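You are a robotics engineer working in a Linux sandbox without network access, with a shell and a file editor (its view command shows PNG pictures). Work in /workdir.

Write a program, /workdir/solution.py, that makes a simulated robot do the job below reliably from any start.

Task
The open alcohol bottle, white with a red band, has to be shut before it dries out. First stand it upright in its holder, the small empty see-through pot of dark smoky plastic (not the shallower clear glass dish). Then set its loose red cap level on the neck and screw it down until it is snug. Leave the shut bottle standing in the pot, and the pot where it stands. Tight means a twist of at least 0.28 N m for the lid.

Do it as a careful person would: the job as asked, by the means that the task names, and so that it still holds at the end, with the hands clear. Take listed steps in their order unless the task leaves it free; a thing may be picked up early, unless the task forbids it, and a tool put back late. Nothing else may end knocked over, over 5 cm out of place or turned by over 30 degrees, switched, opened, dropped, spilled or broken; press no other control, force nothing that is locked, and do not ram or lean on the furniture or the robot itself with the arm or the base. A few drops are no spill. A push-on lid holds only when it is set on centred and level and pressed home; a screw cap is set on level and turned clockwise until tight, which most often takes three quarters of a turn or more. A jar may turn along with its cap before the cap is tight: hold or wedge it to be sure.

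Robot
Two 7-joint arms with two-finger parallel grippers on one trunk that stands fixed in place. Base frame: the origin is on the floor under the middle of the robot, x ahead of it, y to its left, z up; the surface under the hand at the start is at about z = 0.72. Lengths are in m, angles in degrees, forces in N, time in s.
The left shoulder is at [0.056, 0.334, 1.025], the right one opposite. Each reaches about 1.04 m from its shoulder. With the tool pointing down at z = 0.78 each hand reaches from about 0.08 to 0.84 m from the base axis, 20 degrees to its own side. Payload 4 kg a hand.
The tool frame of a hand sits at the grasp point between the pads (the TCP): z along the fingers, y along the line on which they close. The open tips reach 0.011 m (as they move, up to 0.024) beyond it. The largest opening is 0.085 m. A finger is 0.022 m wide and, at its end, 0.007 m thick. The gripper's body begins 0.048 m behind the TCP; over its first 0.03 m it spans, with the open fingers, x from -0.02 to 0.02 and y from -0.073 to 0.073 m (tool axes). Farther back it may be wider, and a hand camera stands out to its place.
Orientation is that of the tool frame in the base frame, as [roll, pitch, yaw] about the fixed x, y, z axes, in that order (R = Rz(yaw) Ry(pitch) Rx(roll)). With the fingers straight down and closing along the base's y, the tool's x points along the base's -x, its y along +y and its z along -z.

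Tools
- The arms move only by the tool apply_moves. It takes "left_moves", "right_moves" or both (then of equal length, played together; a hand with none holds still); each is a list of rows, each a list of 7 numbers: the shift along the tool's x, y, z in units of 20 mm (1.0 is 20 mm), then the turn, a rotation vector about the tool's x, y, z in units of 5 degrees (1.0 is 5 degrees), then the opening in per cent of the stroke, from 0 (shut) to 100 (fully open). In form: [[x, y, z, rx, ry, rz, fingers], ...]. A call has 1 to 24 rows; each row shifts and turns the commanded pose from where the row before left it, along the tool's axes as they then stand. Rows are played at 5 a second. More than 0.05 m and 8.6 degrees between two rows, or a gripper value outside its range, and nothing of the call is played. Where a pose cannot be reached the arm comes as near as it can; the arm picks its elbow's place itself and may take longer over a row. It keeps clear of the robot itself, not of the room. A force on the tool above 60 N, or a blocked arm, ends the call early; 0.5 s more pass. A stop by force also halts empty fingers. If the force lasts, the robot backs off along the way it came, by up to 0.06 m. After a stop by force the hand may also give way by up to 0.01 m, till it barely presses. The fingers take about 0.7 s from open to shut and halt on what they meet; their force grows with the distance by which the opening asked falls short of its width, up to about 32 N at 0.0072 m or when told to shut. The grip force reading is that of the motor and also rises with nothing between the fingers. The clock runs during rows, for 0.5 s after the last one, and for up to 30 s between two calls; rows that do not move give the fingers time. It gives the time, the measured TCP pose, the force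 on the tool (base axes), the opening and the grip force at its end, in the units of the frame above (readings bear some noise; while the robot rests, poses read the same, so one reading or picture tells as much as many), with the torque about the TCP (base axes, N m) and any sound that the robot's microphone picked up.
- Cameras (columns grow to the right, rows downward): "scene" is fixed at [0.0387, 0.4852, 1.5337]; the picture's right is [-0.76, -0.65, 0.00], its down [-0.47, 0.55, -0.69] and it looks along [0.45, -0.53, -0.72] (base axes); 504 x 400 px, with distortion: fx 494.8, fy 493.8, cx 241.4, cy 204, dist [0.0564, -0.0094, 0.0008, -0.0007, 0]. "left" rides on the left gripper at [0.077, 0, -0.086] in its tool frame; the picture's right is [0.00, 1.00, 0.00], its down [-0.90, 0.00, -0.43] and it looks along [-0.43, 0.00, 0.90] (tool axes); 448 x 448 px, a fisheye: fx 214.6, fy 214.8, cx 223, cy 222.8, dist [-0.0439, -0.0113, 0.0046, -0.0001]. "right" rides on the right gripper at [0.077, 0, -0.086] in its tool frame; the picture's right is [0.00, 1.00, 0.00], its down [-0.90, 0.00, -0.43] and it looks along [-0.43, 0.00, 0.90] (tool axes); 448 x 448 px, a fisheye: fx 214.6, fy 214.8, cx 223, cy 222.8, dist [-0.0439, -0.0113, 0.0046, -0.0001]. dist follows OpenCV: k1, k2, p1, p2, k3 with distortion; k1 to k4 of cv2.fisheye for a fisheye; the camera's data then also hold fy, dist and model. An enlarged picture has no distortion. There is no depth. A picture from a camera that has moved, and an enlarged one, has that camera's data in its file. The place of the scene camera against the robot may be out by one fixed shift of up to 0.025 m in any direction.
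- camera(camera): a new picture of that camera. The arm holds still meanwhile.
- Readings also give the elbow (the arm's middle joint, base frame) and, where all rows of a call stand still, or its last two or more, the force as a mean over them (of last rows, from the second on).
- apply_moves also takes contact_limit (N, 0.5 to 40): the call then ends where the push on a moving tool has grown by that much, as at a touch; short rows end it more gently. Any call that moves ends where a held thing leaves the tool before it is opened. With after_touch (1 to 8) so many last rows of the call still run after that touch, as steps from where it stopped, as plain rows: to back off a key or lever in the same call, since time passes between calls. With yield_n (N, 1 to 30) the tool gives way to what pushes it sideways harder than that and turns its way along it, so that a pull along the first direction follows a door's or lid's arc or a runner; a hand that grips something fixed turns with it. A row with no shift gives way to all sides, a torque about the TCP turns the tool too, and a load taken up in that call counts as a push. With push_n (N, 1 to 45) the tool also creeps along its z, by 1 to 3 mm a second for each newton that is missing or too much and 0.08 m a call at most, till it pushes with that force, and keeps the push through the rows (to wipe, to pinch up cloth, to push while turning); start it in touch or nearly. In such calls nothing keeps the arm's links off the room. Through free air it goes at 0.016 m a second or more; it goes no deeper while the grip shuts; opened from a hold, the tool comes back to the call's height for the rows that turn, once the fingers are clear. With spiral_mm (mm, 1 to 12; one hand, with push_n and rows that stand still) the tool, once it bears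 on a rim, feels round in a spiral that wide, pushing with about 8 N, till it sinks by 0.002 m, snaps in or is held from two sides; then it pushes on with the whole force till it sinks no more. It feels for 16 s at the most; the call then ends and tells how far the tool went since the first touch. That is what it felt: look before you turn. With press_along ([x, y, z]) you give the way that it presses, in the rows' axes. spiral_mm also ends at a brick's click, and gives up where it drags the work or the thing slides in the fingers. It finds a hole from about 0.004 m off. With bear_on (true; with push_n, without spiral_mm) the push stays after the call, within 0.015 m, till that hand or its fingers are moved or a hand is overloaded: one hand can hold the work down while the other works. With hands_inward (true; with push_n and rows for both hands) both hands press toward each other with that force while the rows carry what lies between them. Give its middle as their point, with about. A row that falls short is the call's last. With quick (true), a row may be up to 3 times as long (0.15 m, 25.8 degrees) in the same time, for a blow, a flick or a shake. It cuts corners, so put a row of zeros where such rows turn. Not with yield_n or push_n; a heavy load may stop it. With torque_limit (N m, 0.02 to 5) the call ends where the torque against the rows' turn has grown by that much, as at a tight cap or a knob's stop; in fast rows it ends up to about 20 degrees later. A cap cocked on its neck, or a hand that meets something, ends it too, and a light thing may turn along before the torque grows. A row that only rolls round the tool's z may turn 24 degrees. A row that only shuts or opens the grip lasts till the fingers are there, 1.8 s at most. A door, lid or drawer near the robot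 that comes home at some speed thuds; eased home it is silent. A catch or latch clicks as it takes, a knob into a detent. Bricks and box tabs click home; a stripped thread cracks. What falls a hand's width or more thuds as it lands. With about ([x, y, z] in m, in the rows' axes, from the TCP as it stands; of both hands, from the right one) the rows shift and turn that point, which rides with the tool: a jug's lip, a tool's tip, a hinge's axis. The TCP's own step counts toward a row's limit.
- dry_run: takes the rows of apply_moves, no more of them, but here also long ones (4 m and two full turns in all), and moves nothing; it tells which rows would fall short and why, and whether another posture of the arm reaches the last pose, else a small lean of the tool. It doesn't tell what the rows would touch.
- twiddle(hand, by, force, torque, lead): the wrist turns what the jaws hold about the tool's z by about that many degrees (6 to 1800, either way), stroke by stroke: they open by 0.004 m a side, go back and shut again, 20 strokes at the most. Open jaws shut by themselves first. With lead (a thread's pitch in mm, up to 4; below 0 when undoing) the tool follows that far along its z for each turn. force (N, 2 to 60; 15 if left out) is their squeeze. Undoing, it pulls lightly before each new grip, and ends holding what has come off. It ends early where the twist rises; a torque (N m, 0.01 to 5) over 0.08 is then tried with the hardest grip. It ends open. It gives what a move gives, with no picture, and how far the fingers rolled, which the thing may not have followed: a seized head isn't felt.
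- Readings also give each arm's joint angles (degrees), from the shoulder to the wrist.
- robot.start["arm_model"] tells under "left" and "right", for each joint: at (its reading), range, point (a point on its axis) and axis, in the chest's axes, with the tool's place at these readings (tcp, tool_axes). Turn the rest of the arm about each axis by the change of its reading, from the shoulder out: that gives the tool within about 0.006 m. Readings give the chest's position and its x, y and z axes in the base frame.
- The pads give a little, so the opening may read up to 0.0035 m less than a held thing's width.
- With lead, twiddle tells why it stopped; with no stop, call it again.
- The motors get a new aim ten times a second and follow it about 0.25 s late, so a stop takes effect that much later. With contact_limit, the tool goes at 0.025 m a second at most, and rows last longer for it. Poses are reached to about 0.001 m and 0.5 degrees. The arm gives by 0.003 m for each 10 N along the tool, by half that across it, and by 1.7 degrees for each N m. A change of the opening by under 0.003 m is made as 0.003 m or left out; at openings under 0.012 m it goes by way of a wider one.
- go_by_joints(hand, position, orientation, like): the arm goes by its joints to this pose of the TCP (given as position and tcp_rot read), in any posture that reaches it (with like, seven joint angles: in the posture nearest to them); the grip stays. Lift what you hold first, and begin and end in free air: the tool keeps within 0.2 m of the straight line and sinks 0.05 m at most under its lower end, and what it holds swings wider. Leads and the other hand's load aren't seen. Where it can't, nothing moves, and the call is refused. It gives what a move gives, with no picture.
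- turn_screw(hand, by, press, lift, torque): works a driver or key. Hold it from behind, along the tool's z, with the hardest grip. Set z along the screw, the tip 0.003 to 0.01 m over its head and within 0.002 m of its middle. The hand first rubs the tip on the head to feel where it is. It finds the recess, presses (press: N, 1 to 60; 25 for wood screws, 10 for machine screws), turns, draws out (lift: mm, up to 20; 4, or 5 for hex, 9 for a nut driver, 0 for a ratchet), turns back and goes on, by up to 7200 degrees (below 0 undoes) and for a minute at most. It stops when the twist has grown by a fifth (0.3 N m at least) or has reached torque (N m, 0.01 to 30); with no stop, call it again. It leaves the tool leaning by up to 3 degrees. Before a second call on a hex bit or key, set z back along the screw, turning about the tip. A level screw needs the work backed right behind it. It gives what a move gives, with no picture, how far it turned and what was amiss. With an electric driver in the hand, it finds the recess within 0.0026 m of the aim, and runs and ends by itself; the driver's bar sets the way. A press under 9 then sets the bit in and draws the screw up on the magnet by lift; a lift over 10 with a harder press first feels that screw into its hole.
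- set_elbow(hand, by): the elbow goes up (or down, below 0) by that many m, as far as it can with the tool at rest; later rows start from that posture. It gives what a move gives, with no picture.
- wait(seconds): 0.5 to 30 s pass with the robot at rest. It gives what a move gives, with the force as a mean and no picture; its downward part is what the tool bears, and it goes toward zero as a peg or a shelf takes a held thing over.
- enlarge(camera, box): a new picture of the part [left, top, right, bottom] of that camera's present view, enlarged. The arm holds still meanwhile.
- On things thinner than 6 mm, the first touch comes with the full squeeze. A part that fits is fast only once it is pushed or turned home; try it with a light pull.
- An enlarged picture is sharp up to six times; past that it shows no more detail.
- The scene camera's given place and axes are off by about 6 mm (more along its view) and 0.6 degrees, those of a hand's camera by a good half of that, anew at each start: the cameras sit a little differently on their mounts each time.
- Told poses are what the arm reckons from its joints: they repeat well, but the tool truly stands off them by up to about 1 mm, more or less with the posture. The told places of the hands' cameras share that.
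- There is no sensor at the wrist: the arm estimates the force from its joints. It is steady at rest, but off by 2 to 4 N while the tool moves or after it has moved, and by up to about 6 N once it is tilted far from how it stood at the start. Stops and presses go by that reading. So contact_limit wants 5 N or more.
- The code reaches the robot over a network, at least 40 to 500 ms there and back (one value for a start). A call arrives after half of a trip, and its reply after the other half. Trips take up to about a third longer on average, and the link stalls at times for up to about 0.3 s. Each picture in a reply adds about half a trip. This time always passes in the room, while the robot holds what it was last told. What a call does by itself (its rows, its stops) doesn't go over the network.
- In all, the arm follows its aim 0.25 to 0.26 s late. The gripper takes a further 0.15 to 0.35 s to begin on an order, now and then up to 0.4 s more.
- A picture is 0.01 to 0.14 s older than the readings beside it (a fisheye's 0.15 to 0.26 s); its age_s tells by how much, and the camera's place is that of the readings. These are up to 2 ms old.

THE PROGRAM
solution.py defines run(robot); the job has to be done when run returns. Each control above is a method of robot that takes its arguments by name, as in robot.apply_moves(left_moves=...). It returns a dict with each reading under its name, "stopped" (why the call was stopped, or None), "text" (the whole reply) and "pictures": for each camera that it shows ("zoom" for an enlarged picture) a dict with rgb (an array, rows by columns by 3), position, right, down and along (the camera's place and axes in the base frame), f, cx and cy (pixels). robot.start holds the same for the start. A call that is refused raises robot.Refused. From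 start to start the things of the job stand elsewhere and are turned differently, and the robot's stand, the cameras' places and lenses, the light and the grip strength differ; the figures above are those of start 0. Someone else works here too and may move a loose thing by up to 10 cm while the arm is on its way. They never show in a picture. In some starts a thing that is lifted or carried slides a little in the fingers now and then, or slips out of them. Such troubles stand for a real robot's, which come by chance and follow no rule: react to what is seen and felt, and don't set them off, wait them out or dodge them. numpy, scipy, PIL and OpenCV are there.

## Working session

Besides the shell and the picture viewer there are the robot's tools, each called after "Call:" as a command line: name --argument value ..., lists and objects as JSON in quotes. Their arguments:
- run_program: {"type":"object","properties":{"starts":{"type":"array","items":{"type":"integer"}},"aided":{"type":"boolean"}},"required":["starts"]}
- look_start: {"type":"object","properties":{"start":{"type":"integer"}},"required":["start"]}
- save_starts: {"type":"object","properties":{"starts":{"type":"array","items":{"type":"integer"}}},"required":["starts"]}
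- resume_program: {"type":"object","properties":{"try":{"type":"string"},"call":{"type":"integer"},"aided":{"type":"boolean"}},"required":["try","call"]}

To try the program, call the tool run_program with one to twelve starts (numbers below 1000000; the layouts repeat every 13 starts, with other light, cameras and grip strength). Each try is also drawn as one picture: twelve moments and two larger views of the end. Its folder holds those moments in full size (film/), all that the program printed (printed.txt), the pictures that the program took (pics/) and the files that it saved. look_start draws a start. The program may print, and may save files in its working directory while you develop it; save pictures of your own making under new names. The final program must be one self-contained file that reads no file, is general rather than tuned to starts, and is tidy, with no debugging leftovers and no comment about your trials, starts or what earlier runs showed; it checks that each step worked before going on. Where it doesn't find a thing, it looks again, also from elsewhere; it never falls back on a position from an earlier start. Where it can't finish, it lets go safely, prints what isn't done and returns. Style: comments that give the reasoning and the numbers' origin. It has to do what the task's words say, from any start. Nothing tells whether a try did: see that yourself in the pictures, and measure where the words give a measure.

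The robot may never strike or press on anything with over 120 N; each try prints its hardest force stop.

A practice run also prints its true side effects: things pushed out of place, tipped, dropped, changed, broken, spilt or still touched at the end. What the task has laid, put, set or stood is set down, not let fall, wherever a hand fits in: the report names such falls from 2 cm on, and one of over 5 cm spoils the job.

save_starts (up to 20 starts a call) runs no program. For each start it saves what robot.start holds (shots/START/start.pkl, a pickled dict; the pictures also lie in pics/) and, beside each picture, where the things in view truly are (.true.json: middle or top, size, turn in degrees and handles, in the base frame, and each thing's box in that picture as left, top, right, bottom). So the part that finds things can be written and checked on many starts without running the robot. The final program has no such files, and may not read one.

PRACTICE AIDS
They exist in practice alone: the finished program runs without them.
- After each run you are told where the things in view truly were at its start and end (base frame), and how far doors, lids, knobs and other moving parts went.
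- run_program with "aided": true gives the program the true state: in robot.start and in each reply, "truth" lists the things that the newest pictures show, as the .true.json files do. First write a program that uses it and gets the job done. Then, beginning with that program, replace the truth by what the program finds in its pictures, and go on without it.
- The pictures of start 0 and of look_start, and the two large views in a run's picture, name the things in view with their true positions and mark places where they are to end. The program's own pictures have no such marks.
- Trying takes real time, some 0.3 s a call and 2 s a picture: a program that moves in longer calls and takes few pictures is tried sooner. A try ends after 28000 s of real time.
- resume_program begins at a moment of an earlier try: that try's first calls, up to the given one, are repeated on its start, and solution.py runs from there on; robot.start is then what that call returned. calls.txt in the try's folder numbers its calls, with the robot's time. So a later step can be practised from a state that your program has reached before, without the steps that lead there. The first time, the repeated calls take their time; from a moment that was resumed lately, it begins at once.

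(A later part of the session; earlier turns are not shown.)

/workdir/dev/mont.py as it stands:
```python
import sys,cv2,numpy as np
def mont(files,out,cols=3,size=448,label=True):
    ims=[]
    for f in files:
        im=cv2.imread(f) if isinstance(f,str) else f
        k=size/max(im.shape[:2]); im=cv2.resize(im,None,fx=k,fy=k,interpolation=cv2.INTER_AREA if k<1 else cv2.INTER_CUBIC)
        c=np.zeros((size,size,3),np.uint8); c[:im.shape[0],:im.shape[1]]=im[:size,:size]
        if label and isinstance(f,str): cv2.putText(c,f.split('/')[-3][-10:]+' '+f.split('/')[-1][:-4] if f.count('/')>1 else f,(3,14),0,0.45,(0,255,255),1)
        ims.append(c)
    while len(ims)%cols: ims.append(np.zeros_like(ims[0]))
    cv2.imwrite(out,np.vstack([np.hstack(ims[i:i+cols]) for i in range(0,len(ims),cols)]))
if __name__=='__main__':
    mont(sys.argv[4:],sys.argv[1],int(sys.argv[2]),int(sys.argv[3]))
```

```bash
cd /workdir && cat dev/part2.py dev/wrap.py
```

```text
# ------------------------------------------------------------------------------------------ arms

# From the arm model: shoulder to elbow, elbow to wrist, wrist to TCP.
UPPER_ARM, FOREARM, WRIST_TO_TCP = 0.4208, 0.3143, 0.3093
STROKE = 0.085  # the widest opening
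TRAVEL_Z = 0.99  # a move by joints may sink 0.05, which leaves the finger tips above the bottles
LOOK_Z = 0.92  # the open finger tips are then 0.03 above a shut bottle
CAMERA_OUT = 0.077  # from the tool's axis
FINGER_TIP = 0.023  # beyond the TCP when shut on the cap
SIDE_TILT = -87  # nearly level, camera on top; the wrist stays clear of low things behind the hand
SIDE_GRIP_Z = BENCH + 0.078  # between the pot's rim and the cone; the camera is then level with the mouth
ROOMY = 0.03  # more margin than this makes a pose no better
ROLLS = range(45, 316, 15)  # well inside the last joint's range, which ends at rolls of 5 and 355


def attitude(azimuth, tilt):
    """The tool frame with the fingers down, leaning by tilt towards azimuth; the camera is on the other side."""
    return Rotation.from_euler('ZY', [azimuth, -tilt], degrees=True).as_matrix() @ np.diag([-1.0, 1.0, -1.0])


def angle_between(A, B):
    return np.degrees(Rotation.from_matrix(A.T @ B).magnitude())


def hand_balls(opening):
    """Balls (x, y, z, radius) in the tool frame that enclose fingers, body, wrist and camera."""
    w = opening / 2
    finger = ((w + 0.003, 0.01, 0.012), (w + 0.005, -0.012, 0.014), (0.6 * w + 0.028, -0.04, 0.021),
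              (0.6 * w + 0.022, -0.07, 0.023))
    return np.array([(0, side * y, z, r) for side in (-1, 1) for y, z, r in finger]
                    + [(0, 0, -0.072, 0.024), (0, 0, -0.11, 0.04), (0, 0, -0.145, 0.043)]
                    + [(0, 0, -z, 0.048) for z in (0.18, 0.22, 0.26, 0.31)]
                    + [(0.08, 0, -0.098, 0.026), (0.05, 0, -0.125, 0.02), (0.06, 0.025, -0.18, 0.032),
                       (0.06, -0.025, -0.18, 0.032)])


def clearance(p, R, opening, posts):
    """The least distance between the hand and upright posts, given as (top's middle, radius)."""
    balls = hand_balls(opening)
    c = p + balls[:, :3] @ R.T
    return min([(np.hypot(np.maximum(apart(c, top) - r, 0), np.maximum(c[:, 2] - top[2], 0)) - balls[:, 3]).min()
                for top, r in posts], default=1.0)


class Hand:
    """One arm with its gripper and camera.

    The azimuth is kept unwrapped, as the bearing from the shoulder plus a roll between 0 and 360.
    With the elbow up, the last joint then reads about 180 minus the roll, so a move that passes
    from one azimuth to another never meets that joint's end.
    """

    def __init__(self, robot, name):
        self.robot, self.name, self.reply = robot, name, robot.start
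        self.side = 1 if name == 'left' else -1
        self.shoulder = np.array([0.06, 0.335 * self.side, 1.025])
        self.azimuth, self.tilt = self.measured_attitude(self.azimuth_for(self.p, 180))
        self.grip = float(np.clip(self.read('opening') / STROKE * 100, 0, 100))
        self.width = None  # the opening on what the fingers hold
        self.source = None  # that thing's name and how it was taken: TCP, azimuth, tilt
        self.mount = None  # how far the camera sits from its told place, in tool axes
        self.parked = False

    def call(self, control, **arguments):
        self.reply = getattr(self.robot, control)(**arguments)
        return self.reply['stopped']

    def read(self, reading):
        return self.reply[f'{self.name}_{reading}']

    @property
    def p(self):
        return np.array(self.read('position'), float)

    @property
    def R(self):
        return Rotation.from_euler('xyz', self.read('tcp_rot'), degrees=True).as_matrix()

    def measured_attitude(self, near):
        R = self.R
        azimuth = near + (np.degrees(np.arctan2(-R[0, 1], R[1, 1])) - near + 180) % 360 - 180
        return azimuth, np.degrees(np.arctan2(R[:, 2] @ heading(azimuth), -R[2, 2]))

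    def bearing(self, p):
        return bearing_of(p - self.shoulder)

    def azimuth_for(self, p, roll):
        return self.bearing(p) + self.side * roll

    def roll_for(self, p, azimuth):
        return self.side * (azimuth - self.bearing(p)) % 360

    def ease(self, p, R):
        """The margin, as a length, by which the arm reaches a pose with its elbow up.

        The elbow's range keeps the wrist 0.29 to 0.71 from the shoulder, and the wrist bends by 117
        degrees at most. With the wrist straight, or close under the shoulder, joints would swing fast.
        """
        to_wrist = p - WRIST_TO_TCP * R[:, 2] - self.shoulder
        d, along = np.linalg.norm(to_wrist), unit(to_wrist)
        a = np.clip((UPPER_ARM ** 2 - FOREARM ** 2 + d * d) / (2 * d), 0, UPPER_ARM)
        to_elbow = a * along + np.sqrt(UPPER_ARM ** 2 - a * a) * unit(UP - along[2] * along)
        bend = np.degrees(np.arccos(np.clip(unit(to_wrist - to_elbow) @ R[:, 2], -1, 1)))
        return min(d - 0.29, 0.71 - d, 0.003 * min(114 - bend, bend - 15), np.hypot(*to_wrist[:2]) - 0.16)

    def play(self, rows, **options):
        """Play rows (without their opening); True if a touch that was asked for ended them."""
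        stopped = None
        for i in range(0, len(rows), 24):
            moves = [[*map(float, row), self.grip] for row in rows[i:i + 24]]
            stopped = self.call('apply_moves', **{f'{self.name}_moves': moves}, **options)
            if stopped:
                self.azimuth, self.tilt = self.measured_attitude(self.azimuth_for(self.p, 180))
                break
        if self.slipped():
            raise Trouble(f'what the {self.name} hand held has slipped out of its grip')
        if stopped and not options:
            raise Trouble(stopped)
        return bool(stopped)

    def slipped(self):
        return self.width is not None and abs(self.read('opening') - self.width) > 0.004

    def move(self, p=None, azimuth=None, tilt=None, speed=0.15, **options):
        """Go in a straight line. Rows start from the measured pose, so no error is carried on."""
        start, R = self.p, self.R
        p = start if p is None else p
        old = np.array([self.azimuth, self.tilt])
        new = np.array([self.azimuth if azimuth is None else azimuth, self.tilt if tilt is None else tilt])
        count = int(max(np.linalg.norm(p - start) / (speed / 5), np.linalg.norm(new - old) / 7)) + 1
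        # The arm reaches an attitude to half a degree; chasing that would only shake fine moves.
        turning = angle_between(R, attitude(*new)) > 1 or np.linalg.norm(new - old) > 1
        if not turning and np.linalg.norm(p - start) < 0.0002:
            return False
        rows = []
        for k in range(1, count + 1):
            onward = attitude(*(old + (new - old) * k / count)) if turning else R
            rows.append([*(R.T @ (p - start) / count / 0.02),
                         *(Rotation.from_matrix(R.T @ onward).as_rotvec(degrees=True) / 5)])
            R = onward
        self.parked, (self.azimuth, self.tilt) = False, new
        if self.play(rows, **options):
            return True
        if np.linalg.norm(self.p - p) > 0.01 or angle_between(self.R, R) > 3:
            self.azimuth, self.tilt = self.measured_attitude(self.azimuth_for(self.p, 180))
            raise Trouble(f'the {self.name} arm fell short of a pose')
        return False

    def lower(self, target, beyond=0.0, speed=0.025):
        """Feel the way down to target and a little beyond; False if something bars it higher up.

        The force reading wanders by up to 4 N in motion, so an early stop counts only if it repeats.
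        """
        height = np.inf
        while self.p[2] < height - 0.001:
            height = self.p[2]
            if not self.move(target - beyond * UP, speed=speed, contact_limit=6) or self.p[2] < target[2] + 0.003:
                return True
        return False

    def rise(self, z):
        if self.p[2] < z - 0.003:
            self.move(at(self.p, z), speed=0.1)

    def travel(self, p, azimuth, tilt=0.0):
        """Take the empty hand to p by its joints, above everything, into the posture with the elbow up."""
        self.rise(TRAVEL_Z)
        R, above = attitude(azimuth, tilt), at(p, max(p[2], TRAVEL_Z))
        swing = -self.side * self.bearing(above - WRIST_TO_TCP * R[:, 2])
        like = ([swing, 50, 0, 125, 0, -85, 0] if tilt == SIDE_TILT
                else [swing, 25, 0, 90, 0, 70, 180 - self.roll_for(p, azimuth)])
        self.parked = False
        stopped = self.call('go_by_joints', hand=self.name, position=above.tolist(), like=[float(q) for q in like],
                            orientation=Rotation.from_matrix(R).as_euler('xyz', degrees=True).tolist())
        self.azimuth, self.tilt = self.measured_attitude(azimuth)
        if stopped or np.linalg.norm(self.p - above) > 0.01:
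            raise Trouble(stopped or f'the {self.name} arm fell short of a pose')
        self.azimuth, self.tilt = azimuth, tilt
        if p[2] < above[2]:
            self.move(p, speed=0.1)

    def park(self):
        """Wait out of the other arm's way, high over this arm's own end of the bench."""
        if not self.parked:
            p = np.array([0.36, 0.58 * self.side, 1.05])
            self.travel(p, self.azimuth_for(p, 90))
            self.parked = True

    def open(self, percent=100.0):
        self.grip, self.width, self.source = percent, None, None
        if abs(self.read('opening') - STROKE * percent / 100) > 0.003:
            self.play([[0] * 6])

    def shut_on(self, name):
        self.grip = 0.0
        self.play([[0] * 6])
        # The pads give, so the opening reads up to 0.0035 under the thing's width.
        if not -0.005 < self.read('opening') - 2 * SIZES[name][0] < 0.002:
            raise Trouble(f'the {self.name} fingers shut to {self.read("opening"):.3f} m, not on the {name}')
        self.width = self.read('opening')

    def corrected(self, pic):
        pic = {**pic, **{key: np.array(pic[key], float) for key in ('position', 'right', 'down', 'along')}}
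        if self.mount is not None:
            pic['position'] += self.R @ self.mount
        return pic

    def look(self):
        return self.corrected(self.robot.camera(camera=self.name)['pictures'][self.name])

    def enlarge(self, pic, foot, radius, height):
        """An enlarged picture of an upright cylinder in the present view pic; at most six times, as is sharp."""
        uv = project(pic, foot + np.array(arc(radius + 0.012, (0, height), range(0, 360, 30))))
        side = min(pic['rgb'].shape[:2]) - 1
        uv = np.clip(uv, 0, side)
        half = int(np.clip(np.ptp(uv, axis=0).max() / 2, side / 12 + 1, side / 3))
        u, v = (int(c) for c in np.clip((uv.min(0) + uv.max(0)) / 2, half, side - half))
        reply = self.robot.enlarge(camera=self.name, box=[u - half, v - half, u + half, v + half])
        return self.corrected(reply['pictures']['zoom'])

    def measure(self, pic, name, foot, **options):
        """The pose of the cap or bottle that should be upright at foot, from an enlargement of pic; or None."""
        return fit_edges(self.enlarge(pic, foot, *SIZES[name]), name, Pose(foot, UP), **options)

    def find(self, pic, name, near=None):
        """The pose of the thing where the view pic shows it on the bench (or in the pot); or None."""
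        for place in candidates(pic, name, near):
            zoom = self.enlarge(pic, place, *SIZES[name])
            if name.endswith('bottle'):
                pose = fit_edges(zoom, name, Pose(place, UP), share=0.7)
            else:
                pose = (fit_loose_cap if name == 'cap' else fit_pot)(zoom, place)
            # The fits take the height from the thing's size, so look-alikes at other heights fail here.
            if pose and abs(pose.foot[2] - BENCH) < 0.015:
                return pose
        return None

    def held(self, name, foot):
        """The pose of the thing in the fingers, whose foot should be near foot unless it has slid.

        From this camera the bottle's long outline tells how it leans; the cap's does not.
        """
        pic = self.look()
        for slide in (0.0, 0.012):
            pose = self.measure(pic, name, foot - slide * UP, held=True, height=0.01,
                                tilt=5.0 if name == 'bottle' else 0.2)
            if pose:
                return pose
        raise Trouble(f'the {name} is not seen in the fingers')


# ===== development wrapper =====
import pickle as _pk, sys as _sys, traceback as _tb, warnings as _w
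_w.simplefilter('ignore')
_T = {}; _n = [0]; _f = [None]; _clock = [0]
def _log(*a): print('%6.1f' % _clock[0], *a, file=_f[0], flush=True)
def _upd(r):
    _clock[0] = r.get('clock', _clock[0])
    for t in r.get('truth', []):
        n = {'alcohol bottle': 'bottle', 'smoky plastic pot': 'pot', 'distilled water bottle': 'water'}.get(t['name'])
        if t['name'] == 'lid' and not (t['centre'][2] == 0.863 and t['yaw'] == -90): n = 'cap'
        if n: _T[n] = t
def _truth(): return ' '.join('%s %s y%d t%d' % (n[0], _T[n]['centre'], _T[n]['yaw'], _T[n]['tilt']) for n in ('bottle', 'cap', 'pot') if n in _T)
def _where():
    return '>'.join(f.name for f in _tb.extract_stack()[:-2] if f.name[0] not in '_<' and f.name not in ('run', 'play', 'call', 'main', 'corrected'))[-48:]
class _Robot:
    def __init__(s, r): s._r = r; s.start = r.start; s.Refused = r.Refused; _upd(r.start)
    def __getattr__(s, k):
        def f(**kw):
            r = getattr(s._r, k)(**kw); _upd(r)
            if k not in ('camera', 'enlarge'):
                h = kw.get('hand') or ('left' if 'left_moves' in kw else 'right' if 'right_moves' in kw else None)
                extra = [(x, r[x]) for x in r if not x.startswith(('left_', 'right_', 'chest', 'stopped')) and x not in ('text', 'truth', 'pictures', 'clock') and 'joints allow' not in x]
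                if h: _log(h[0], _where(), r[h+'_position'], 'yaw', r[h+'_tcp_rot'][2], 'F', r[h+'_ft_force'], 'Mz', r['left_moment'][2], r['right_moment'][2], 'op', r[h+'_opening'], r[h+'_grasp_force'], 'q', np.round(r[h+'_joint angles']).astype(int).tolist(), 'el %.2f' % r[h+'_elbow'][2], ('STOP '+r['stopped'][:75]) if r['stopped'] else '', extra or '', _truth())
            return r
        return f
_corr = Hand.corrected
def _corrected(s, pic):
    pic = _corr(s, pic); _n[0] += 1
    _pk.dump(dict(tag=_where(), pic=pic, truth=dict(_T), tool=(s.p, s.R), hand=s.name), open('p%03d.pkl' % _n[0], 'wb'))
    return pic
Hand.corrected = _corrected
def _fmt(v):
    if v is None: return 'None'
    if isinstance(v, Pose): return '%s lean %.1f' % (np.round(v.foot*1e3, 1).tolist(), lean(v.axis))
    if isinstance(v, Hand): return v.name
    if isinstance(v, np.ndarray): return str(np.round(v*1e3, 1).tolist())
    if isinstance(v, (tuple, list)): return '(' + ', '.join(map(_fmt, v)) + ')'
    if isinstance(v, float): return '%.3f' % v
    return str(v)
def _trace(owner, name, label=lambda a: ''):
    g = owner[name] if isinstance(owner, dict) else getattr(owner, name)
    def _g(*a, **k):
        v = g(*a, **k)
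        if v is not None or 'fit_loose' not in _where(): _log('   #', name, label(a), 'p%03d' % _n[0], _fmt(v))
        return v
    if isinstance(owner, dict): owner[name] = _g
    else: setattr(owner, name, _g)
_trace(globals(), 'fit_edges', lambda a: a[1]); _trace(globals(), 'fit_pot'); _trace(globals(), 'fit_loose_cap'); _trace(globals(), 'candidates', lambda a: a[1]); _trace(globals(), 'behind_smoke')
for _k in ('plan_bottle', 'plan_cap', 'cap_over_mouth', 'settled_twist', 'turn_cap'): _trace(Job, _k)
_trace(Job, 'calibrate', lambda a: _fmt(a[1].mount))
_init = Trouble.__init__
def _tinit(s, *a): _log('   !!! TROUBLE', a); _init(s, *a)
Trouble.__init__ = _tinit
_run = run
def run(robot):
    _f[0] = open('log.txt', 'w')
    _run(_Robot(robot))
```

```bash
cd /workdir && cat dev/part3.py
```

```text
# ------------------------------------------------------------------------------------------- job

BOTTLE_GRIP = 0.1035  # TCP over the foot: as deep as the gripper's body (0.048 behind it) allows
CARRY_FOOT_Z = BENCH + POT_H + 0.009  # the open bottle is carried no higher than the pot's rim demands
CAP_LOW_Z = BENCH + 0.066  # TCP with the cap's foot 0.04 up, just over the glass dish
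CAP_HIGH_Z = 0.935  # TCP with the cap's foot 0.03 over the bottles
CAP_OPENING = 60.0  # per cent; 10 mm of room on either side of the cap
CAP_SEATED = -0.0095  # the cap's foot against the mouth when it lies on the thread
RIGHTING_TILT = -50  # the flattest at which the gripper's body stays 0.05 above the bench
PITCH = 0.004  # the cap sinks this far in a turn
TIGHT = 0.28  # N m, from the task
LOOKOUTS = ((0.40, 0.25), (0.40, -0.20), (0.56, 0.05), (0.33, 0.0), (0.50, 0.42), (0.52, -0.30))
LOOKS = 4  # how often a thing may turn out to have been moved within one step
SETBACKS = 8  # how many steps may fail before the job is given up

Roles = namedtuple('Roles', 'worker holder approach')
# take and leave are azimuths; a cap with a spot is first set down there, tilted by spot_tilt.
Carry = namedtuple('Carry', 'margin hand tilt take leave spot spot_tilt', defaults=(None, None))


class Job:
    def __init__(self, robot):
        self.hands = Hand(robot, 'left'), Hand(robot, 'right')
        self.places = {}  # where on the bench things were last seen
        self.cap_axis = UP  # from the loose cap's open end to its top
        self.vacated = {}  # where bottle and cap were first taken from, so there is room there
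        self.roles = None
        self.holding = False  # whether the holder is down beside the bottle
        self.potted = self.capped = self.tight = False
        self.setbacks = 0  # after each one, the hands come at things from another side

    def other(self, hand):
        return self.hands[hand is self.hands[0]]

    def varied(self, roll):
        return 45 + (roll - 45 + 100 * self.setbacks) % 270

    # -- finding things

    def note(self, hand, pic, name):
        """Look for a thing in a view and remember its place; True if it was seen."""
        pose = hand.find(pic, name, self.places.get(name))
        if pose:
            self.places[name] = at(pose.foot, BENCH)
            if name == 'cap':
                self.cap_axis = pose.axis
        return bool(pose)

    def survey(self, *needed, wanted=()):
        """Find those of the things that have no place yet: from where the hands are, then from elsewhere."""
        def views():
            yield from self.hands
            for xy in LOOKOUTS:
                hand, p = self.hands[xy[1] < 0.1], at(xy, 1.04)
                self.other(hand).park()
                hand.travel(p, hand.azimuth_for(p, self.varied(50)))
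                yield hand

        def missing(names):
            return [name for name in names if name not in self.places]

        for hand in views() if missing(needed + wanted) else ():
            pic = hand.look()
            for name in missing(needed + wanted):
                self.note(hand, pic, name)
            if not missing(needed + wanted):
                break
        if missing(needed):
            raise Trouble(f'the {missing(needed)[0]} was not found')

    def calibrate(self, hand):
        """Learn how far the camera sits from its told place, which is several millimetres.

        The hand rolls in thirds of a turn above a thing. The camera's error turns with it, so the
        mean of the three sightings is the thing's true place, and what is left over is the error.
        """
        for _ in range(LOOKS):
            if hand.mount is not None:
                return
            name = max((n for n in ('bottle', 'cap', 'pot') if n in self.places),
                       key=lambda n: min(hand.ease(at(self.places[n], TRAVEL_Z), attitude(0, 0)), 0.01))
            p = at(self.places[name], LOOK_Z)
            hand.travel(p, hand.azimuth_for(p, 60))
            feet, frames = [], []
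            for roll in (60, 180, 300):
                hand.move(p, hand.azimuth_for(p, roll))
                pose = hand.find(hand.look(), name, p)
                if not pose or apart(pose.foot, p) > 0.025:
                    break
                feet.append(pose.foot)
                frames.append(hand.R)
            else:
                foot = at(np.mean(feet, 0), BENCH + POT_FLOOR * (name == 'bottle' and self.potted))
                errors = np.array([R.T @ (foot - seen) for R, seen in zip(frames, feet)])
                if errors.std(0).max() < 0.002:  # otherwise the thing was moved meanwhile
                    hand.mount, self.places[name] = errors.mean(0), at(foot, BENCH)
                    return
            del self.places[name]
            self.survey(name)
            self.other(hand).park()
        raise Trouble(f'the {hand.name} camera could not be calibrated')

    def bottle_in_pot(self, hand=None):
        """Look at the bottle from a slant: does it stand upright in the pot? A given hand is above it already."""
        if not hand:
            self.survey('bottle')
            p = at(self.places['bottle'], TRAVEL_Z)
            hand = max(self.hands, key=lambda hand: hand.ease(p, attitude(0, 0)))
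            self.other(hand).park()
            hand.travel(p, hand.azimuth_for(p, self.varied(90)))
        # From 0.14 aside, the wall covers the lowest 36 mm of the bottle wherever that stands in the pot.
        spots = [self.places['bottle'] + CAMERA_OUT * heading(hand.azimuth) - 0.14 * heading(hand.azimuth + turn)
                 for turn in (0, -45, 45, -90, 90)]
        hand.move(max((at(p, LOOK_Z + 0.01) for p in spots), key=lambda p: min(hand.ease(p, hand.R), ROOMY)))
        pic = hand.look()
        bottle = hand.find(pic, 'bottle', self.places.pop('bottle'))
        if not bottle:
            raise Trouble('the bottle is not seen standing upright')
        self.places['bottle'] = at(bottle.foot, BENCH)
        self.potted = behind_smoke(pic, bottle.foot)
        if self.potted:
            self.places.pop('pot', None)  # from now on the two are one thing
        return self.potted

    # -- planning

    def posts(self, *names):
        """The things as upright posts; a bottle is four: room for the pot, body, cone, and neck with cap."""
        bottle = (SIZES['pot'], (BODY_R, 0.11), (0.02, 0.125), (CAP_R, 0.157))
        return [(self.places[name] + h * UP, r) for name in names if name in self.places
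                for r, h in (bottle if name.endswith('bottle') else (SIZES[name],))]

    @staticmethod
    def margin(hand, p, azimuth, tilt, opening, posts):
        """The least of the hand's margins of reach and of clearance on its way down to p."""
        R = attitude(azimuth, tilt)
        return min(ROOMY, hand.ease(p, R), hand.ease(at(p, TRAVEL_Z), R),
                   *(clearance(p + dz * UP, R, opening, posts) for dz in (0, 0.03, 0.06, 0.1)))

    def best_way_down(self, hand, p, tilt, opening, posts, liked, rolls=ROLLS):
        """Margin and azimuth of the roomiest way down to p; among equals, the roll nearest to liked."""
        return max((self.margin(hand, p, hand.azimuth_for(p, roll), tilt, opening, posts) - 2e-5 * abs(roll - liked),
                    hand.azimuth_for(p, roll)) for roll in rolls)

    def plan_roles(self, bottle):
        """Which hand holds the bottle at that place, and from where: best from its own side and the front."""
        def margin(roles):
            R, back = attitude(roles.approach + 180, SIDE_TILT), 0.05 * heading(roles.approach)
            p = at(bottle, SIDE_GRIP_Z)
            return min(0.04, roles.worker.ease(at(bottle, 0.95), attitude(0, 0)),
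                       *(roles.holder.ease(q, R) for q in (p, p - back, at(p - back, TRAVEL_Z))),
                       *(clearance(q, R, STROKE, self.posts('water bottle')) for q in (p, p - back))
                       ) - 5e-5 * abs(abs(roles.approach) - 65)

        return max((Roles(self.other(holder), holder, -holder.side * angle)
                    for holder in self.hands for angle in range(30, 106, 5)), key=margin)

    def leave_bottle(self, hand, tilt):
        """Margin and azimuth for lowering the bottle into the pot.

        The hand first stops short of the pot with its camera above it. That spot is best on the
        robot's side of the pot, since taller things stand at the back of the bench.
        """
        pot, posts = self.places['pot'], self.posts('water bottle')
        p = at(pot, BENCH + POT_FLOOR + BOTTLE_GRIP)

        def rated(azimuth):
            spot = at(pot + CAMERA_OUT * heading(azimuth), CARRY_FOOT_Z + BOTTLE_GRIP)
            return min(self.margin(hand, p, azimuth, tilt, STROKE, posts),
                       self.margin(hand, spot, azimuth, tilt, 2 * BODY_R, posts),
                       *(apart(spot, top) - r - BODY_R for top, r in posts)) - 0.1 * abs(spot[0] - min(pot[0], 0.42))

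        return max((rated(hand.azimuth_for(p, roll)), hand.azimuth_for(p, roll)) for roll in ROLLS)

    def plan_bottle(self):
        """The hand and attitudes to carry the bottle with: upright and with the worker, if there is room."""
        worker, plans = self.plan_roles(self.places['pot']).worker, []
        for hand in self.hands:
            for tilt in (0, 15, 30):
                there, leave = self.leave_bottle(hand, tilt)
                here, take = self.best_way_down(hand, self.places['bottle'] + BOTTLE_GRIP * UP, tilt, STROKE,
                                                self.posts('water bottle', 'pot'),
                                                self.varied(hand.roll_for(self.places['pot'], leave)))
                plans.append(Carry(min(here, there) - 2e-4 * tilt + 0.012 * (hand is worker), hand, tilt, take, leave))
        return max(plans, key=lambda plan: plan.margin)

    def cap_grip(self, tilt):
        """The TCP over the cap, with the lowest corner of the finger tips 3 mm above the bench."""
        angle = np.radians(tilt)
        return self.places['cap'] + (0.003 + FINGER_TIP * np.cos(angle) + 0.01 * np.sin(angle)) * UP

    def plan_cap(self):
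        """The hand and attitudes to carry the cap with, if possible straight to the neck.

        Over the neck the fingers stand left and right of the cap as the holder sees it, so that its
        camera has a free view, and a tilted hand leans away from the holder. A cap that has fallen
        over, or rolled out of the worker's reach, is first set down where there is room. Tilting
        the hand in between turns it from its side onto its open end, or from its top onto its side.
        """
        cap, bottle, worker = self.places['cap'], self.places['bottle'], self.roles.worker
        posts, opening, plans = self.posts('water bottle', 'bottle'), STROKE * CAP_OPENING / 100, []
        upright, upside_down = lean(self.cap_axis) < 45, lean(self.cap_axis) > 135
        for hand in self.hands:
            rolls = ROLLS if upright or upside_down else [hand.roll_for(cap, bearing_of(-self.cap_axis))]
            for tilt in (30,) if upside_down else (0, 15, 30):
                here, take = self.best_way_down(hand, self.cap_grip(tilt), tilt, opening, posts,
                                                self.varied(hand.roll_for(cap, hand.azimuth)), rolls)
                if upright and hand is worker:
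                    leave = hand.azimuth_for(bottle, hand.roll_for(bottle, self.roles.approach + 180))
                    there = self.margin(hand, bottle + 0.17 * UP, leave, tilt, opening, self.posts('water bottle'))
                    plans.append(Carry(min(here, there) - 2e-4 * tilt, hand, tilt, take, leave))
                for spot in (p for p in self.vacated.values() if not upright or apart(p, cap) > 0.03):
                    spot_tilt = tilt if upright else RIGHTING_TILT
                    there, leave = self.best_way_down(hand, spot + 0.03 * UP, spot_tilt, opening, posts,
                                                      hand.roll_for(cap, take))
                    plans.append(Carry(min(here, there) - 2e-4 * tilt - 0.03, hand, tilt, take, leave, spot, spot_tilt))
        if not plans:
            raise Trouble('the cap lies on its side or top, and no free spot is known to right it on')
        return max(plans, key=lambda plan: plan.margin)

    def way_round(self, start, end):
        """Waypoints for the carried bottle that give the water bottle a wide berth."""
        if 'water bottle' not in self.places:
            return [end]

        def cost(way):
            # Bottle and swinging fingers need 11 cm between the two axes; each cm less trebles the cost.
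            legs = [np.linspace(a, b, 40) for a, b in zip([start] + way, way)]
            return sum(0.02 + apart(leg[0], leg[-1])
                       * np.mean(3 ** np.maximum(11 - 100 * apart(leg, self.places['water bottle']), 0)) for leg in legs)

        vias = [start + d * heading(a) for d in (0.08, 0.16) for a in range(0, 360, 30)]
        return min([[end]] + [[via, end] for via in vias if 0.32 < via[0] < max(start[0], end[0])], key=cost)

    # -- taking and carrying

    def reach_for(self, name, plan, heights, opening, also):
        """Bring a hand down over a thing, looking at each height, until it is found as the plan assumed.

        Someone may have moved it, or one of the other things that the plan rests on, on the way.
        """
        for _ in range(LOOKS):
            self.survey(name)
            hand = plan().hand
            self.other(hand).park()
            self.calibrate(hand)
            carry, before, axis = plan(), dict(self.places), self.cap_axis
            if carry.hand is not hand:
                continue
            hand.open(opening)
            hand.travel(at(self.places[name], heights[0]), carry.take, carry.tilt)
            for z in heights:
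                hand.move(at(self.places[name], z), speed=0.1)
                pic = hand.look()
                if not self.note(hand, pic, name):
                    del self.places[name]
                    hand.rise(TRAVEL_Z)
                    break
                for other in also if z == heights[0] else ():
                    self.note(hand, pic, other)
                if any(apart(self.places[n], before[n]) > 0.015 for n in before) or axis @ self.cap_axis < 0.99:
                    break
            else:
                return carry
        raise Trouble(f'the {name} was not found in the same place twice')

    def take(self, hand, name, p):
        if not hand.lower(p):
            raise Trouble(f'the fingers met something on their way down to the {name}')
        hand.shut_on(name)
        hand.source = name, hand.p, hand.azimuth, hand.tilt
        self.vacated.setdefault(name, self.places[name])

    def carry_cap(self, hand, goal, azimuth, tilt):
        """Take the cap to above goal. It stays low while the way is free, so that a slip does less harm."""
< truncated lines 278-297 >
...def stand_bottle(self):
        if self.vacated and self.bottle_in_pot():
            return
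        self.survey('bottle', 'pot', wanted=() if self.setbacks else ('water bottle',))
        carry = self.reach_for('bottle', self.plan_bottle, (LOOK_Z,), 100.0, also=('water bottle', 'pot'))
        hand = carry.hand
        self.take(hand, 'bottle', self.places['bottle'] + BOTTLE_GRIP * UP)
        hand.move(at(hand.p, CARRY_FOOT_Z + BOTTLE_GRIP), speed=0.04)
        bottle = hand.held('bottle', hand.p - BOTTLE_GRIP * UP)
        if apart(bottle.foot, hand.p) > 0.01:
            raise Trouble('the bottle hangs askew in the fingers')

        for _ in range(LOOKS):  # carry it slowly to where the camera looks straight into the pot
            pot, azimuth, drop = self.places['pot'], self.leave_bottle(hand, carry.tilt)[1], hand.p[2] - bottle.foot[2]
            hand.rise(CARRY_FOOT_Z + drop)
            way = self.way_round(hand.p, at(pot + CAMERA_OUT * heading(azimuth), hand.p[2]))
            for p in way:
                hand.move(p, azimuth if p is way[-1] else None, speed=0.06)
            bottle = hand.held('bottle', hand.p - drop * UP)
            if not self.note(hand, hand.look(), 'pot'):
                del self.places['pot']
                raise Trouble('the pot is no longer to be seen')
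            if apart(self.places['pot'], pot) < 0.02:
                break
        else:
            raise Trouble('the pot was not found in the same place twice')

        # Pot and bottle are measured by the same camera, so its errors cancel; the play is 2.8 mm.
        pot, drop = self.places['pot'], hand.p[2] - bottle.foot[2]
        hand.rise(CARRY_FOOT_Z + drop)
        bottle = Pose(at(bottle.foot, hand.p[2] - drop), bottle.axis)
        for _ in range(3):
            self.align(hand, bottle, at(pot, CARRY_FOOT_Z))
            bottle = hand.held('bottle', at(pot, CARRY_FOOT_Z))
            if apart(bottle.foot, pot) < 0.0015 and lean(bottle.axis) < 2:
                break
        if not hand.lower(hand.p + at(pot, BENCH + POT_FLOOR) - bottle.foot, beyond=0.006):
            raise Trouble('the bottle met something on its way into the pot')
        hand.open()
        hand.rise(LOOK_Z)
        self.places['bottle'] = pot
        if not self.bottle_in_pot(hand):
            del self.places['pot']
            raise Trouble('the bottle stands outside the pot')

    # -- step 2: the cap onto the neck

    @property
    def mouth(self):
        return self.places['bottle'] + (POT_FLOOR + MOUTH_Z) * UP

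    def hold_bottle(self):
        """Grip the bottle from the side, after a look that it still stands where it did."""
        _, holder, approach = self.roles
        bottle = self.places['bottle'] + POT_FLOOR * UP
        ready = at(bottle - 0.05 * heading(approach), TRAVEL_Z)
        holder.open()
        holder.travel(ready, approach + 180, SIDE_TILT)
        self.holding = True
        if not holder.lower(at(ready, SIDE_GRIP_Z + 0.1)) or not holder.lower(at(ready, SIDE_GRIP_Z)):
            raise Trouble('the holder met something on its way down')
        # The worker's camera has placed the bottle to a millimetre; the rest is this camera's error.
        holder.mount = None
        seen = holder.measure(holder.look(), 'bottle', bottle)
        if not seen or apart(seen.foot, bottle) > 0.015:
            del self.places['bottle']
            raise Trouble('the bottle no longer stands where it was put')
        holder.mount = holder.R.T @ (bottle - seen.foot)
        # The TCP stops 4 mm short of the axis, as the finger tips advance while they shut.
        holder.move(at(bottle - 0.004 * heading(approach), SIDE_GRIP_Z), speed=0.05)
        holder.shut_on('bottle')

    def neck_view(self, hand, height):
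        """An enlarged picture of the neck with the cap that high over it, and where it shows the mouth."""
        zoom = hand.enlarge(hand.look(), self.mouth + (BAND[0] - MOUTH_Z) * UP, CAP_R,
                            MOUTH_Z - BAND[0] + height + CAP_H)
        bottle = fit_edges(zoom, 'bottle', Pose(self.mouth - MOUTH_Z * UP, UP), reach=0.006)
        if not bottle:
            raise Trouble(f'the {hand.name} camera does not see the neck')
        return zoom, bottle.foot + MOUTH_Z * bottle.axis

    def cap_over_mouth(self, guess):
        """Where the held cap's foot is, counted from the middle of the mouth.

        Cap and neck are fitted in the same picture, so that the camera's own errors cancel. The
        worker's camera is sure to 0.1 mm across its steep line of sight but only to 1 mm along it;
        the holder's, which looks level, gives the height and so settles that.
        """
        worker, holder, _ = self.roles
        holder.call('wait', seconds=0.5)  # pictures are up to 0.26 s old
        zoom, mouth = self.neck_view(worker, guess[2])
        above = fit_edges(zoom, 'cap', Pose(mouth + guess, UP), held=True, aside=0.005, height=0.01)
        if not above:
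            raise Trouble('the cap is not seen in the fingers')
        offset, sight = above.foot - mouth, above.foot + CAP_H / 2 * UP - zoom['position']
        zoom, mouth = self.neck_view(holder, offset[2])
        beside = fit_edges(zoom, 'cap', Pose(mouth + offset, UP), held=True, aside=0.001, tilt=5.0, reach=0.006)
        if not beside or lean(beside.axis) > 4:
            raise Trouble('the cap is not seen level in the fingers')
        return offset + sight * (beside.foot[2] - mouth[2] - offset[2]) / sight[2]

    def fetch_cap(self):
        """End with the cap upright in the worker's fingers; returns the plan that it was taken by."""
        for _ in range(LOOKS):
            carry = self.reach_for('cap', self.plan_cap, (LOOK_Z, BENCH + 0.09), CAP_OPENING, also=('water bottle',))
            self.take(carry.hand, 'cap', self.cap_grip(carry.tilt))
            if carry.spot is None:
                return carry
            self.carry_cap(carry.hand, carry.spot, carry.leave, carry.spot_tilt)
            if not carry.hand.lower(carry.spot + 0.03 * UP, beyond=0.015):
                raise Trouble('the cap met something on its way down to the bench')
            carry.hand.open(CAP_OPENING)
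            carry.hand.rise(CAP_HIGH_Z)
            carry.hand.move(tilt=0)
            del self.places['cap']
        raise Trouble('the cap does not come to stand upright')

    def set_cap(self):
        self.survey('bottle')
        self.roles = worker, _, approach = self.plan_roles(self.places['bottle'])
        carry = self.fetch_cap()
        drop = (worker.p[2] - BENCH) * UP
        # The worker waits beyond the bottle while the holder comes in.
        self.carry_cap(worker, self.mouth + 0.12 * heading(approach), carry.leave, carry.tilt)
        self.hold_bottle()
        drop = worker.p - worker.held('cap', worker.p - drop).foot
        worker.move(at(self.mouth + drop, CAP_HIGH_Z), speed=0.1)
        offset = 0.006 * UP
        worker.move(self.mouth + offset + drop, speed=0.04)

        # The cap passes the rim only within about 1 mm. If it lands on the rim although it looked
        # centred, the aim is shifted a little along the holder's line of sight, the least sure axis.
        for nudge in (0, 0, 0.0008, -0.0008, 0.0016, -0.0016):
            aim = 0.003 * UP + nudge * heading(approach)
            for _ in range(4):
                offset = self.cap_over_mouth(offset)
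                if apart(offset, aim) < 0.0004 and offset[2] < 0.005:
                    break
                worker.move(worker.p + aim - offset, speed=0.02)
                offset = aim
            start = worker.p
            worker.lower(start + (CAP_SEATED - offset[2]) * UP, beyond=0.005, speed=0.01)
            # Let go only of a cap that is seen to sit on the thread: off the rim it would fall.
            if self.cap_over_mouth(offset + worker.p - start)[2] < 0.6 * CAP_SEATED:
                worker.open(CAP_OPENING)
                del self.places['cap']
                self.capped = True
                return
            worker.move(start, speed=0.02)
        raise Trouble('the cap keeps landing on the rim of the neck')

    # -- step 3: screwing it down

    def twist(self):
        """The torque on the cap as the mean of what the two arms feel, apart from their unknown bias."""
        worker, holder, _ = self.roles
        return (worker.reply[f'{worker.name}_moment'][2] - worker.reply[f'{holder.name}_moment'][2]) / 2

    def settled_twist(self):
        readings = []
        for _ in range(3):
            self.roles.worker.call('wait', seconds=0.5)
            readings.append(self.twist())
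        return np.mean(readings)

    def turn_cap(self, stroke):
        """Turn clockwise by up to stroke, following the thread down; True once the twist has clearly risen.

        The arms' torque readings drift by 0.2 N m or so as the wrist turns, so the twist is counted
        from what was read a little earlier. The cap goes from slack to snug within 30 degrees.
        """
        worker, turned, readings, firm_at = self.roles.worker, 0, [(-30, self.settled_twist())], None
        twist = 0.0
        while turned < stroke:
            step = 4 if twist > 0.15 else 8
            worker.play([[0, 0, PITCH * step / 360 / 0.02, 0, 0, step / 5]])
            turned, worker.azimuth = turned + step, worker.azimuth - step
            slack = [value for angle, value in readings if angle <= (firm_at or turned) - 24][-4:]
            readings.append((turned, self.twist()))
            twist = np.mean([value for _, value in readings[-2:]]) - np.median(slack)
            firm_at = (firm_at or turned) if twist > (0.2 if firm_at else TIGHT) else None
            # Weak fingers slip on the cap before the twist reaches the full mark.
            if twist > 1.8 * TIGHT or (firm_at and turned >= firm_at + 24):
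                return True
        return False

    def tighten(self):
        """Turn the cap until the twist that both arms feel, and lose on letting go, is well over TIGHT."""
        if not self.holding:
            self.survey('bottle')
            self.roles = worker, holder, _ = self.plan_roles(self.places['bottle'])
            holder.park()
            self.calibrate(worker)
            self.bottle_in_pot()
            worker.park()
            self.hold_bottle()
            worker.open(CAP_OPENING)
            worker.travel(at(self.mouth, LOOK_Z), worker.azimuth_for(self.mouth, 180))
        worker, holder, _ = self.roles
        sunk = CAP_SEATED
        for _ in range(6):
            worker.rise(LOOK_Z)
            # Clockwise is towards lower azimuths: begin at the end of the wrist's range that leaves 310 degrees.
            worker.move(at(self.mouth, LOOK_Z), worker.azimuth_for(self.mouth, 180 + 155 * worker.side), 0)
            cap = worker.measure(worker.look(), 'cap', self.mouth + sunk * UP, height=0.001, share=0.7)
            if not cap or apart(cap.foot, self.mouth) > 0.008:
                self.capped = False
                raise Trouble('the cap is not seen on the neck')
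            if not worker.lower(cap.foot + (FINGER_TIP + 0.002) * UP):
                raise Trouble('the fingers met something on their way down to the cap')
            worker.shut_on('cap')
            risen = self.turn_cap(304)
            loaded = self.settled_twist()
            worker.open(CAP_OPENING)
            # Neither arm moves while the fingers open, so their bias drops out of this difference.
            twist = loaded - self.settled_twist()
            worker.rise(LOOK_Z)
            zoom, mouth = self.neck_view(holder, sunk)
            cap = fit_edges(zoom, 'cap', Pose(mouth + sunk * UP, UP), aside=0.001, tilt=5.0)
            if not cap or lean(cap.axis) > 4:
                raise Trouble('the cap is not seen level on the neck')
            sunk = cap.foot[2] - mouth[2]
            # A cap that is merely jammed would not have sunk along the thread.
            if risen and twist > 1.3 * TIGHT and sunk < CAP_SEATED - PITCH / 4:
                print(f'The cap is tight, at a twist of about {twist:.2f} N m.')
                self.tight = True
                return
        raise Trouble('the cap does not come tight')

    # -- letting go

    def release_bottle(self):
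        """The worker makes way, then the holder opens, backs off and parks."""
        worker, holder, approach = self.roles
        if not worker.source or worker.slipped():
            self.put_down(worker)
        else:
            worker.rise(CAP_HIGH_Z)
        worker.move(at(holder.p + 0.15 * heading(approach), worker.p[2]), speed=0.1)
        if holder.width:
            holder.open()
            holder.move(holder.p - 0.05 * heading(approach), speed=0.05)
        holder.open()
        holder.park()
        self.holding = False

    def put_down(self, hand):
        """Empty a hand and raise it. A thing that it still holds goes back where it was taken."""
        name, p, azimuth, tilt = hand.source or (None,) * 4
        if name and not hand.slipped():
            if name == 'cap':
                self.carry_cap(hand, p, azimuth, tilt)
            elif apart(hand.p, p) > 0.003:
                hand.rise(CARRY_FOOT_Z + BOTTLE_GRIP + 0.01)
                for q in self.way_round(hand.p, at(p, hand.p[2])):
                    hand.move(q, azimuth, tilt, speed=0.06)
            hand.lower(p, beyond=0.005)
        elif name == 'bottle' and hand.read('opening') > NECK_R:
            hand.width = None  # the fingers have caught the neck, and the bottle may hang from them
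            hand.lower(at(hand.p, BENCH + MOUTH_Z - 0.01))
        hand.open(100.0 if name == 'bottle' else max(hand.grip, CAP_OPENING))
        hand.rise(TRAVEL_Z)
        self.places.pop(name, None)

    def clear_hands(self):
        if self.holding:
            self.release_bottle()
        for hand in self.hands:
            self.put_down(hand)

    def steps_left(self):
        return [(what, step) for what, step, done in (
            ('standing the bottle in the pot', self.stand_bottle, self.potted),
            ('setting the cap on', self.set_cap, self.capped),
            ('screwing the cap tight', self.tighten, self.tight)) if not done]


def run(robot):
    job = Job(robot)
    troubles = Trouble, robot.Refused
    while job.setbacks < SETBACKS:
        try:
            job.clear_hands()
            while job.steps_left():
                job.steps_left()[0][1]()
            job.clear_hands()
            if job.bottle_in_pot():
                job.clear_hands()
                print('Done: the shut bottle stands in its pot.')
                return
        except troubles as trouble:
            print(f'Setback: {trouble}.')
        job.setbacks += 1
    try:
        job.clear_hands()
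    except troubles as trouble:
        print(f'The hands could not be taken clear: {trouble}.')
    print('Not done: ' + (', '.join(what for what, _ in job.steps_left()) or 'the last look at the bottle') + '.')
```

```bash
cd /workdir && sed -n 275,300p dev/part3.py; cat dev/ov.py dev/q2.py dev/q4.py dev/kshow.py
```

```text
    def carry_cap(self, hand, goal, azimuth, tilt):
        """Take the cap to above goal. It stays low while the way is free, so that a slip does less harm."""
        hand.rise(CAP_LOW_Z)
        way = np.linspace(hand.p, at(goal, CAP_LOW_Z), 50)
        room = np.array([clearance(p, hand.R, 2 * CAP_R, self.posts('water bottle', 'bottle')) for p in way])
        free = np.cumprod((room > min(room[0], ROOMY) - 0.002) & (way[:, 0] < 0.52))  # the back is cluttered
        hand.move(way[max(free.sum() - 1, 0)], speed=0.08)
        hand.rise(CAP_HIGH_Z)
        hand.move(at(goal, CAP_HIGH_Z), azimuth, speed=0.1)
        hand.move(tilt=tilt)

    @staticmethod
    def align(hand, bottle, foot):
        """Move so that the held bottle's foot comes to foot, and right it if it has swung between the pads."""
        swing = np.degrees(np.arcsin(bottle.axis @ heading(hand.azimuth)))
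        tilt = hand.tilt + (np.clip(swing, -15, 15) if abs(swing) > 1.5 else 0)
        turn = attitude(hand.azimuth, tilt) @ attitude(hand.azimuth, hand.tilt).T
        hand.move(foot + turn @ (hand.p - bottle.foot), tilt=tilt, speed=0.04)

    # -- step 1: the bottle into the pot

    def stand_bottle(self):
        if self.vacated and self.bottle_in_pot():
            return
        self.survey('bottle', 'pot', wanted=() if self.setbacks else ('water bottle',))
# overlay model edges at given pose on a pickled picture
import sys,pickle,cv2,numpy as np
sys.path.insert(0,'dev')
from mont import mont
from q2 import *
def draw(pic,name,P,held,im,col,k):
    R=Rotation.from_rotvec(unit(np.cross(UP,P.axis))*lean(P.axis),degrees=True).as_matrix()
    p,n,w=outline(name,R.T@(pic['position']-P.foot),held)
    for u,v in project(pic,P.foot+p@R.T): cv2.circle(im,(int((u+.5)*k*4),int((v+.5)*k*4)),4,col,-1,cv2.LINE_AA,2)
if __name__=='__main__':
    ims=[]
    for f in sys.argv[2:]:
        d=pickle.load(open(f,'rb')); pic=d['pic']; k=672/pic['rgb'].shape[0]
        im=cv2.resize(np.ascontiguousarray(pic['rgb'][...,::-1]),None,fx=k,fy=k,interpolation=cv2.INTER_CUBIC)
        c=np.array(d['truth']['cap']['centre'])-.008*UP; b=np.array(d['truth']['bottle']['centre'])-.074*UP
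        P=fit_edges(pic,'cap',Pose(c,UP),held=True); q=Q[0]
        if P: draw(pic,'cap',P,True,im,(0,255,0),k)
        B=fit_edges(pic,'bottle',Pose(b,UP))
        if B: draw(pic,'bottle',B,False,im,(255,255,0),k)
        print(f,'cap',P and (np.round((P.foot-c)*1e3,1),round(lean(P.axis),1)),round(q,2),'bottle',B and np.round((B.foot-b)*1e3,1),d['truth']['cap']['tilt'])
        ims.append(im)
    mont(ims,sys.argv[1],2,672)
import sys,pickle,glob,numpy as np,warnings
warnings.simplefilter('ignore')
src=open('dev/part1.py').read().replace("    if agrees.sum() <","    Q[:]=[agrees.sum()/max((in_view & ~is_white).sum(), 40)]\n    if agrees.sum() <").replace("    return Pose(rim -","    Q[:]=[score]\n    return Pose(rim -").replace("    return low <","    Q[:]=[low/high]\n    return low <")
Q=[]; exec(src)
if __name__=='__main__':
  for run in sys.argv[1:]:
    L=[l.split() for l in open(run+'/log.txt') if '#' in l]
    for l in L:
        if l[2]=='fit_edges' and l[3]=='bottle':
            d=pickle.load(open(f'{run}/{l[4]}.pkl','rb'))
            if 'held' in d['tag']: continue
            b=np.array(d['truth']['bottle']['centre'])-0.074*UP
            pic=d['pic']
            P=fit_edges(pic,'bottle',Pose(at(b+[.003,-.002,0],BENCH),UP)); q=Q[0]
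            if P: behind_smoke(pic,P.foot)
            print(run[9:],l[4],d['tag'][-30:],'z %.3f'%b[2],np.round((P.foot-b)*1e3,1) if P else None,'q %.2f'%q,'smoke %.2f'%Q[0])
        if l[2]=='fit_pot':
            d=pickle.load(open(f'{run}/{l[3]}.pkl','rb'))
            if l[4]=='None': continue
            g=np.array(eval(' '.join(l[4:7])))/1e3
            P=fit_pot(d['pic'],at(g,BENCH))
            print(run[9:],l[3],'POT',np.round((g-d['truth']['pot']['centre']+.025*UP)*1e3,1),'score %.2f'%Q[0])
from q2 import *
run=sys.argv[1]
ks=[int(k) for k in sys.argv[2:]]
for k in ks:
    h,w=(pickle.load(open(f'{run}/p{i:03d}.pkl','rb')) for i in (k,k+2))
    T=w['truth']; c=np.array(T['cap']['centre']); b=np.array(T['bottle']['centre'])-.074*UP
    p,R=w['tool']
    B=fit_edges(w['pic'],'bottle',Pose(b,UP),reach=.004)
    C=fit_edges(w['pic'],'cap',Pose(c-.008*UP+[.001,-.001,.002],UP),held=True,aside=.005,height=.01,reach=.006); q1=Q[0]
    Bh=fit_edges(h['pic'],'bottle',Pose(b,UP))
    if not C: print(k,'none',q1); continue
    Ch=fit_edges(h['pic'],'cap',Pose(C.foot-B.foot+Bh.foot,UP),held=True,aside=.001,tilt=5,reach=.006); q2=Q[0]
    if not Ch: print(k,'none h',q2); continue
    cen=C.foot+.008*C.axis; sight=unit(cen-w['pic']['position'])
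    rel=cen-B.foot; z=(Ch.foot+.008*Ch.axis-Bh.foot)[2]
    rel2=rel+sight*(z-rel[2])/sight[2]
    print(k,'tilt',T['cap']['tilt'],'seen %.1f'%lean(Ch.axis),'q %.2f %.2f'%(q1,q2),'true',np.round((c-b)*1e3,1),'w',np.round(rel*1e3,1),'fused',np.round(rel2*1e3,1),'in tool',np.round(R.T@(B.foot+rel2-p)*1e3,1),np.round(R.T@(cen-p)*1e3,1))
import sys,pickle,glob,cv2,numpy as np
sys.path.insert(0,'dev')
from mont import mont
out,cols,size=sys.argv[1],int(sys.argv[2]),int(sys.argv[3])
ims=[]
for f in sys.argv[4:]:
    d=pickle.load(open(f,'rb')); im=np.ascontiguousarray(d['pic']['rgb'][...,::-1]).copy()
    cv2.putText(im,f.split('/')[-2][4:]+' '+f.split('/')[-1][:-4],(3,16),0,0.55,(0,255,255),1); ims.append(im)
mont(ims,out,cols,size)
```

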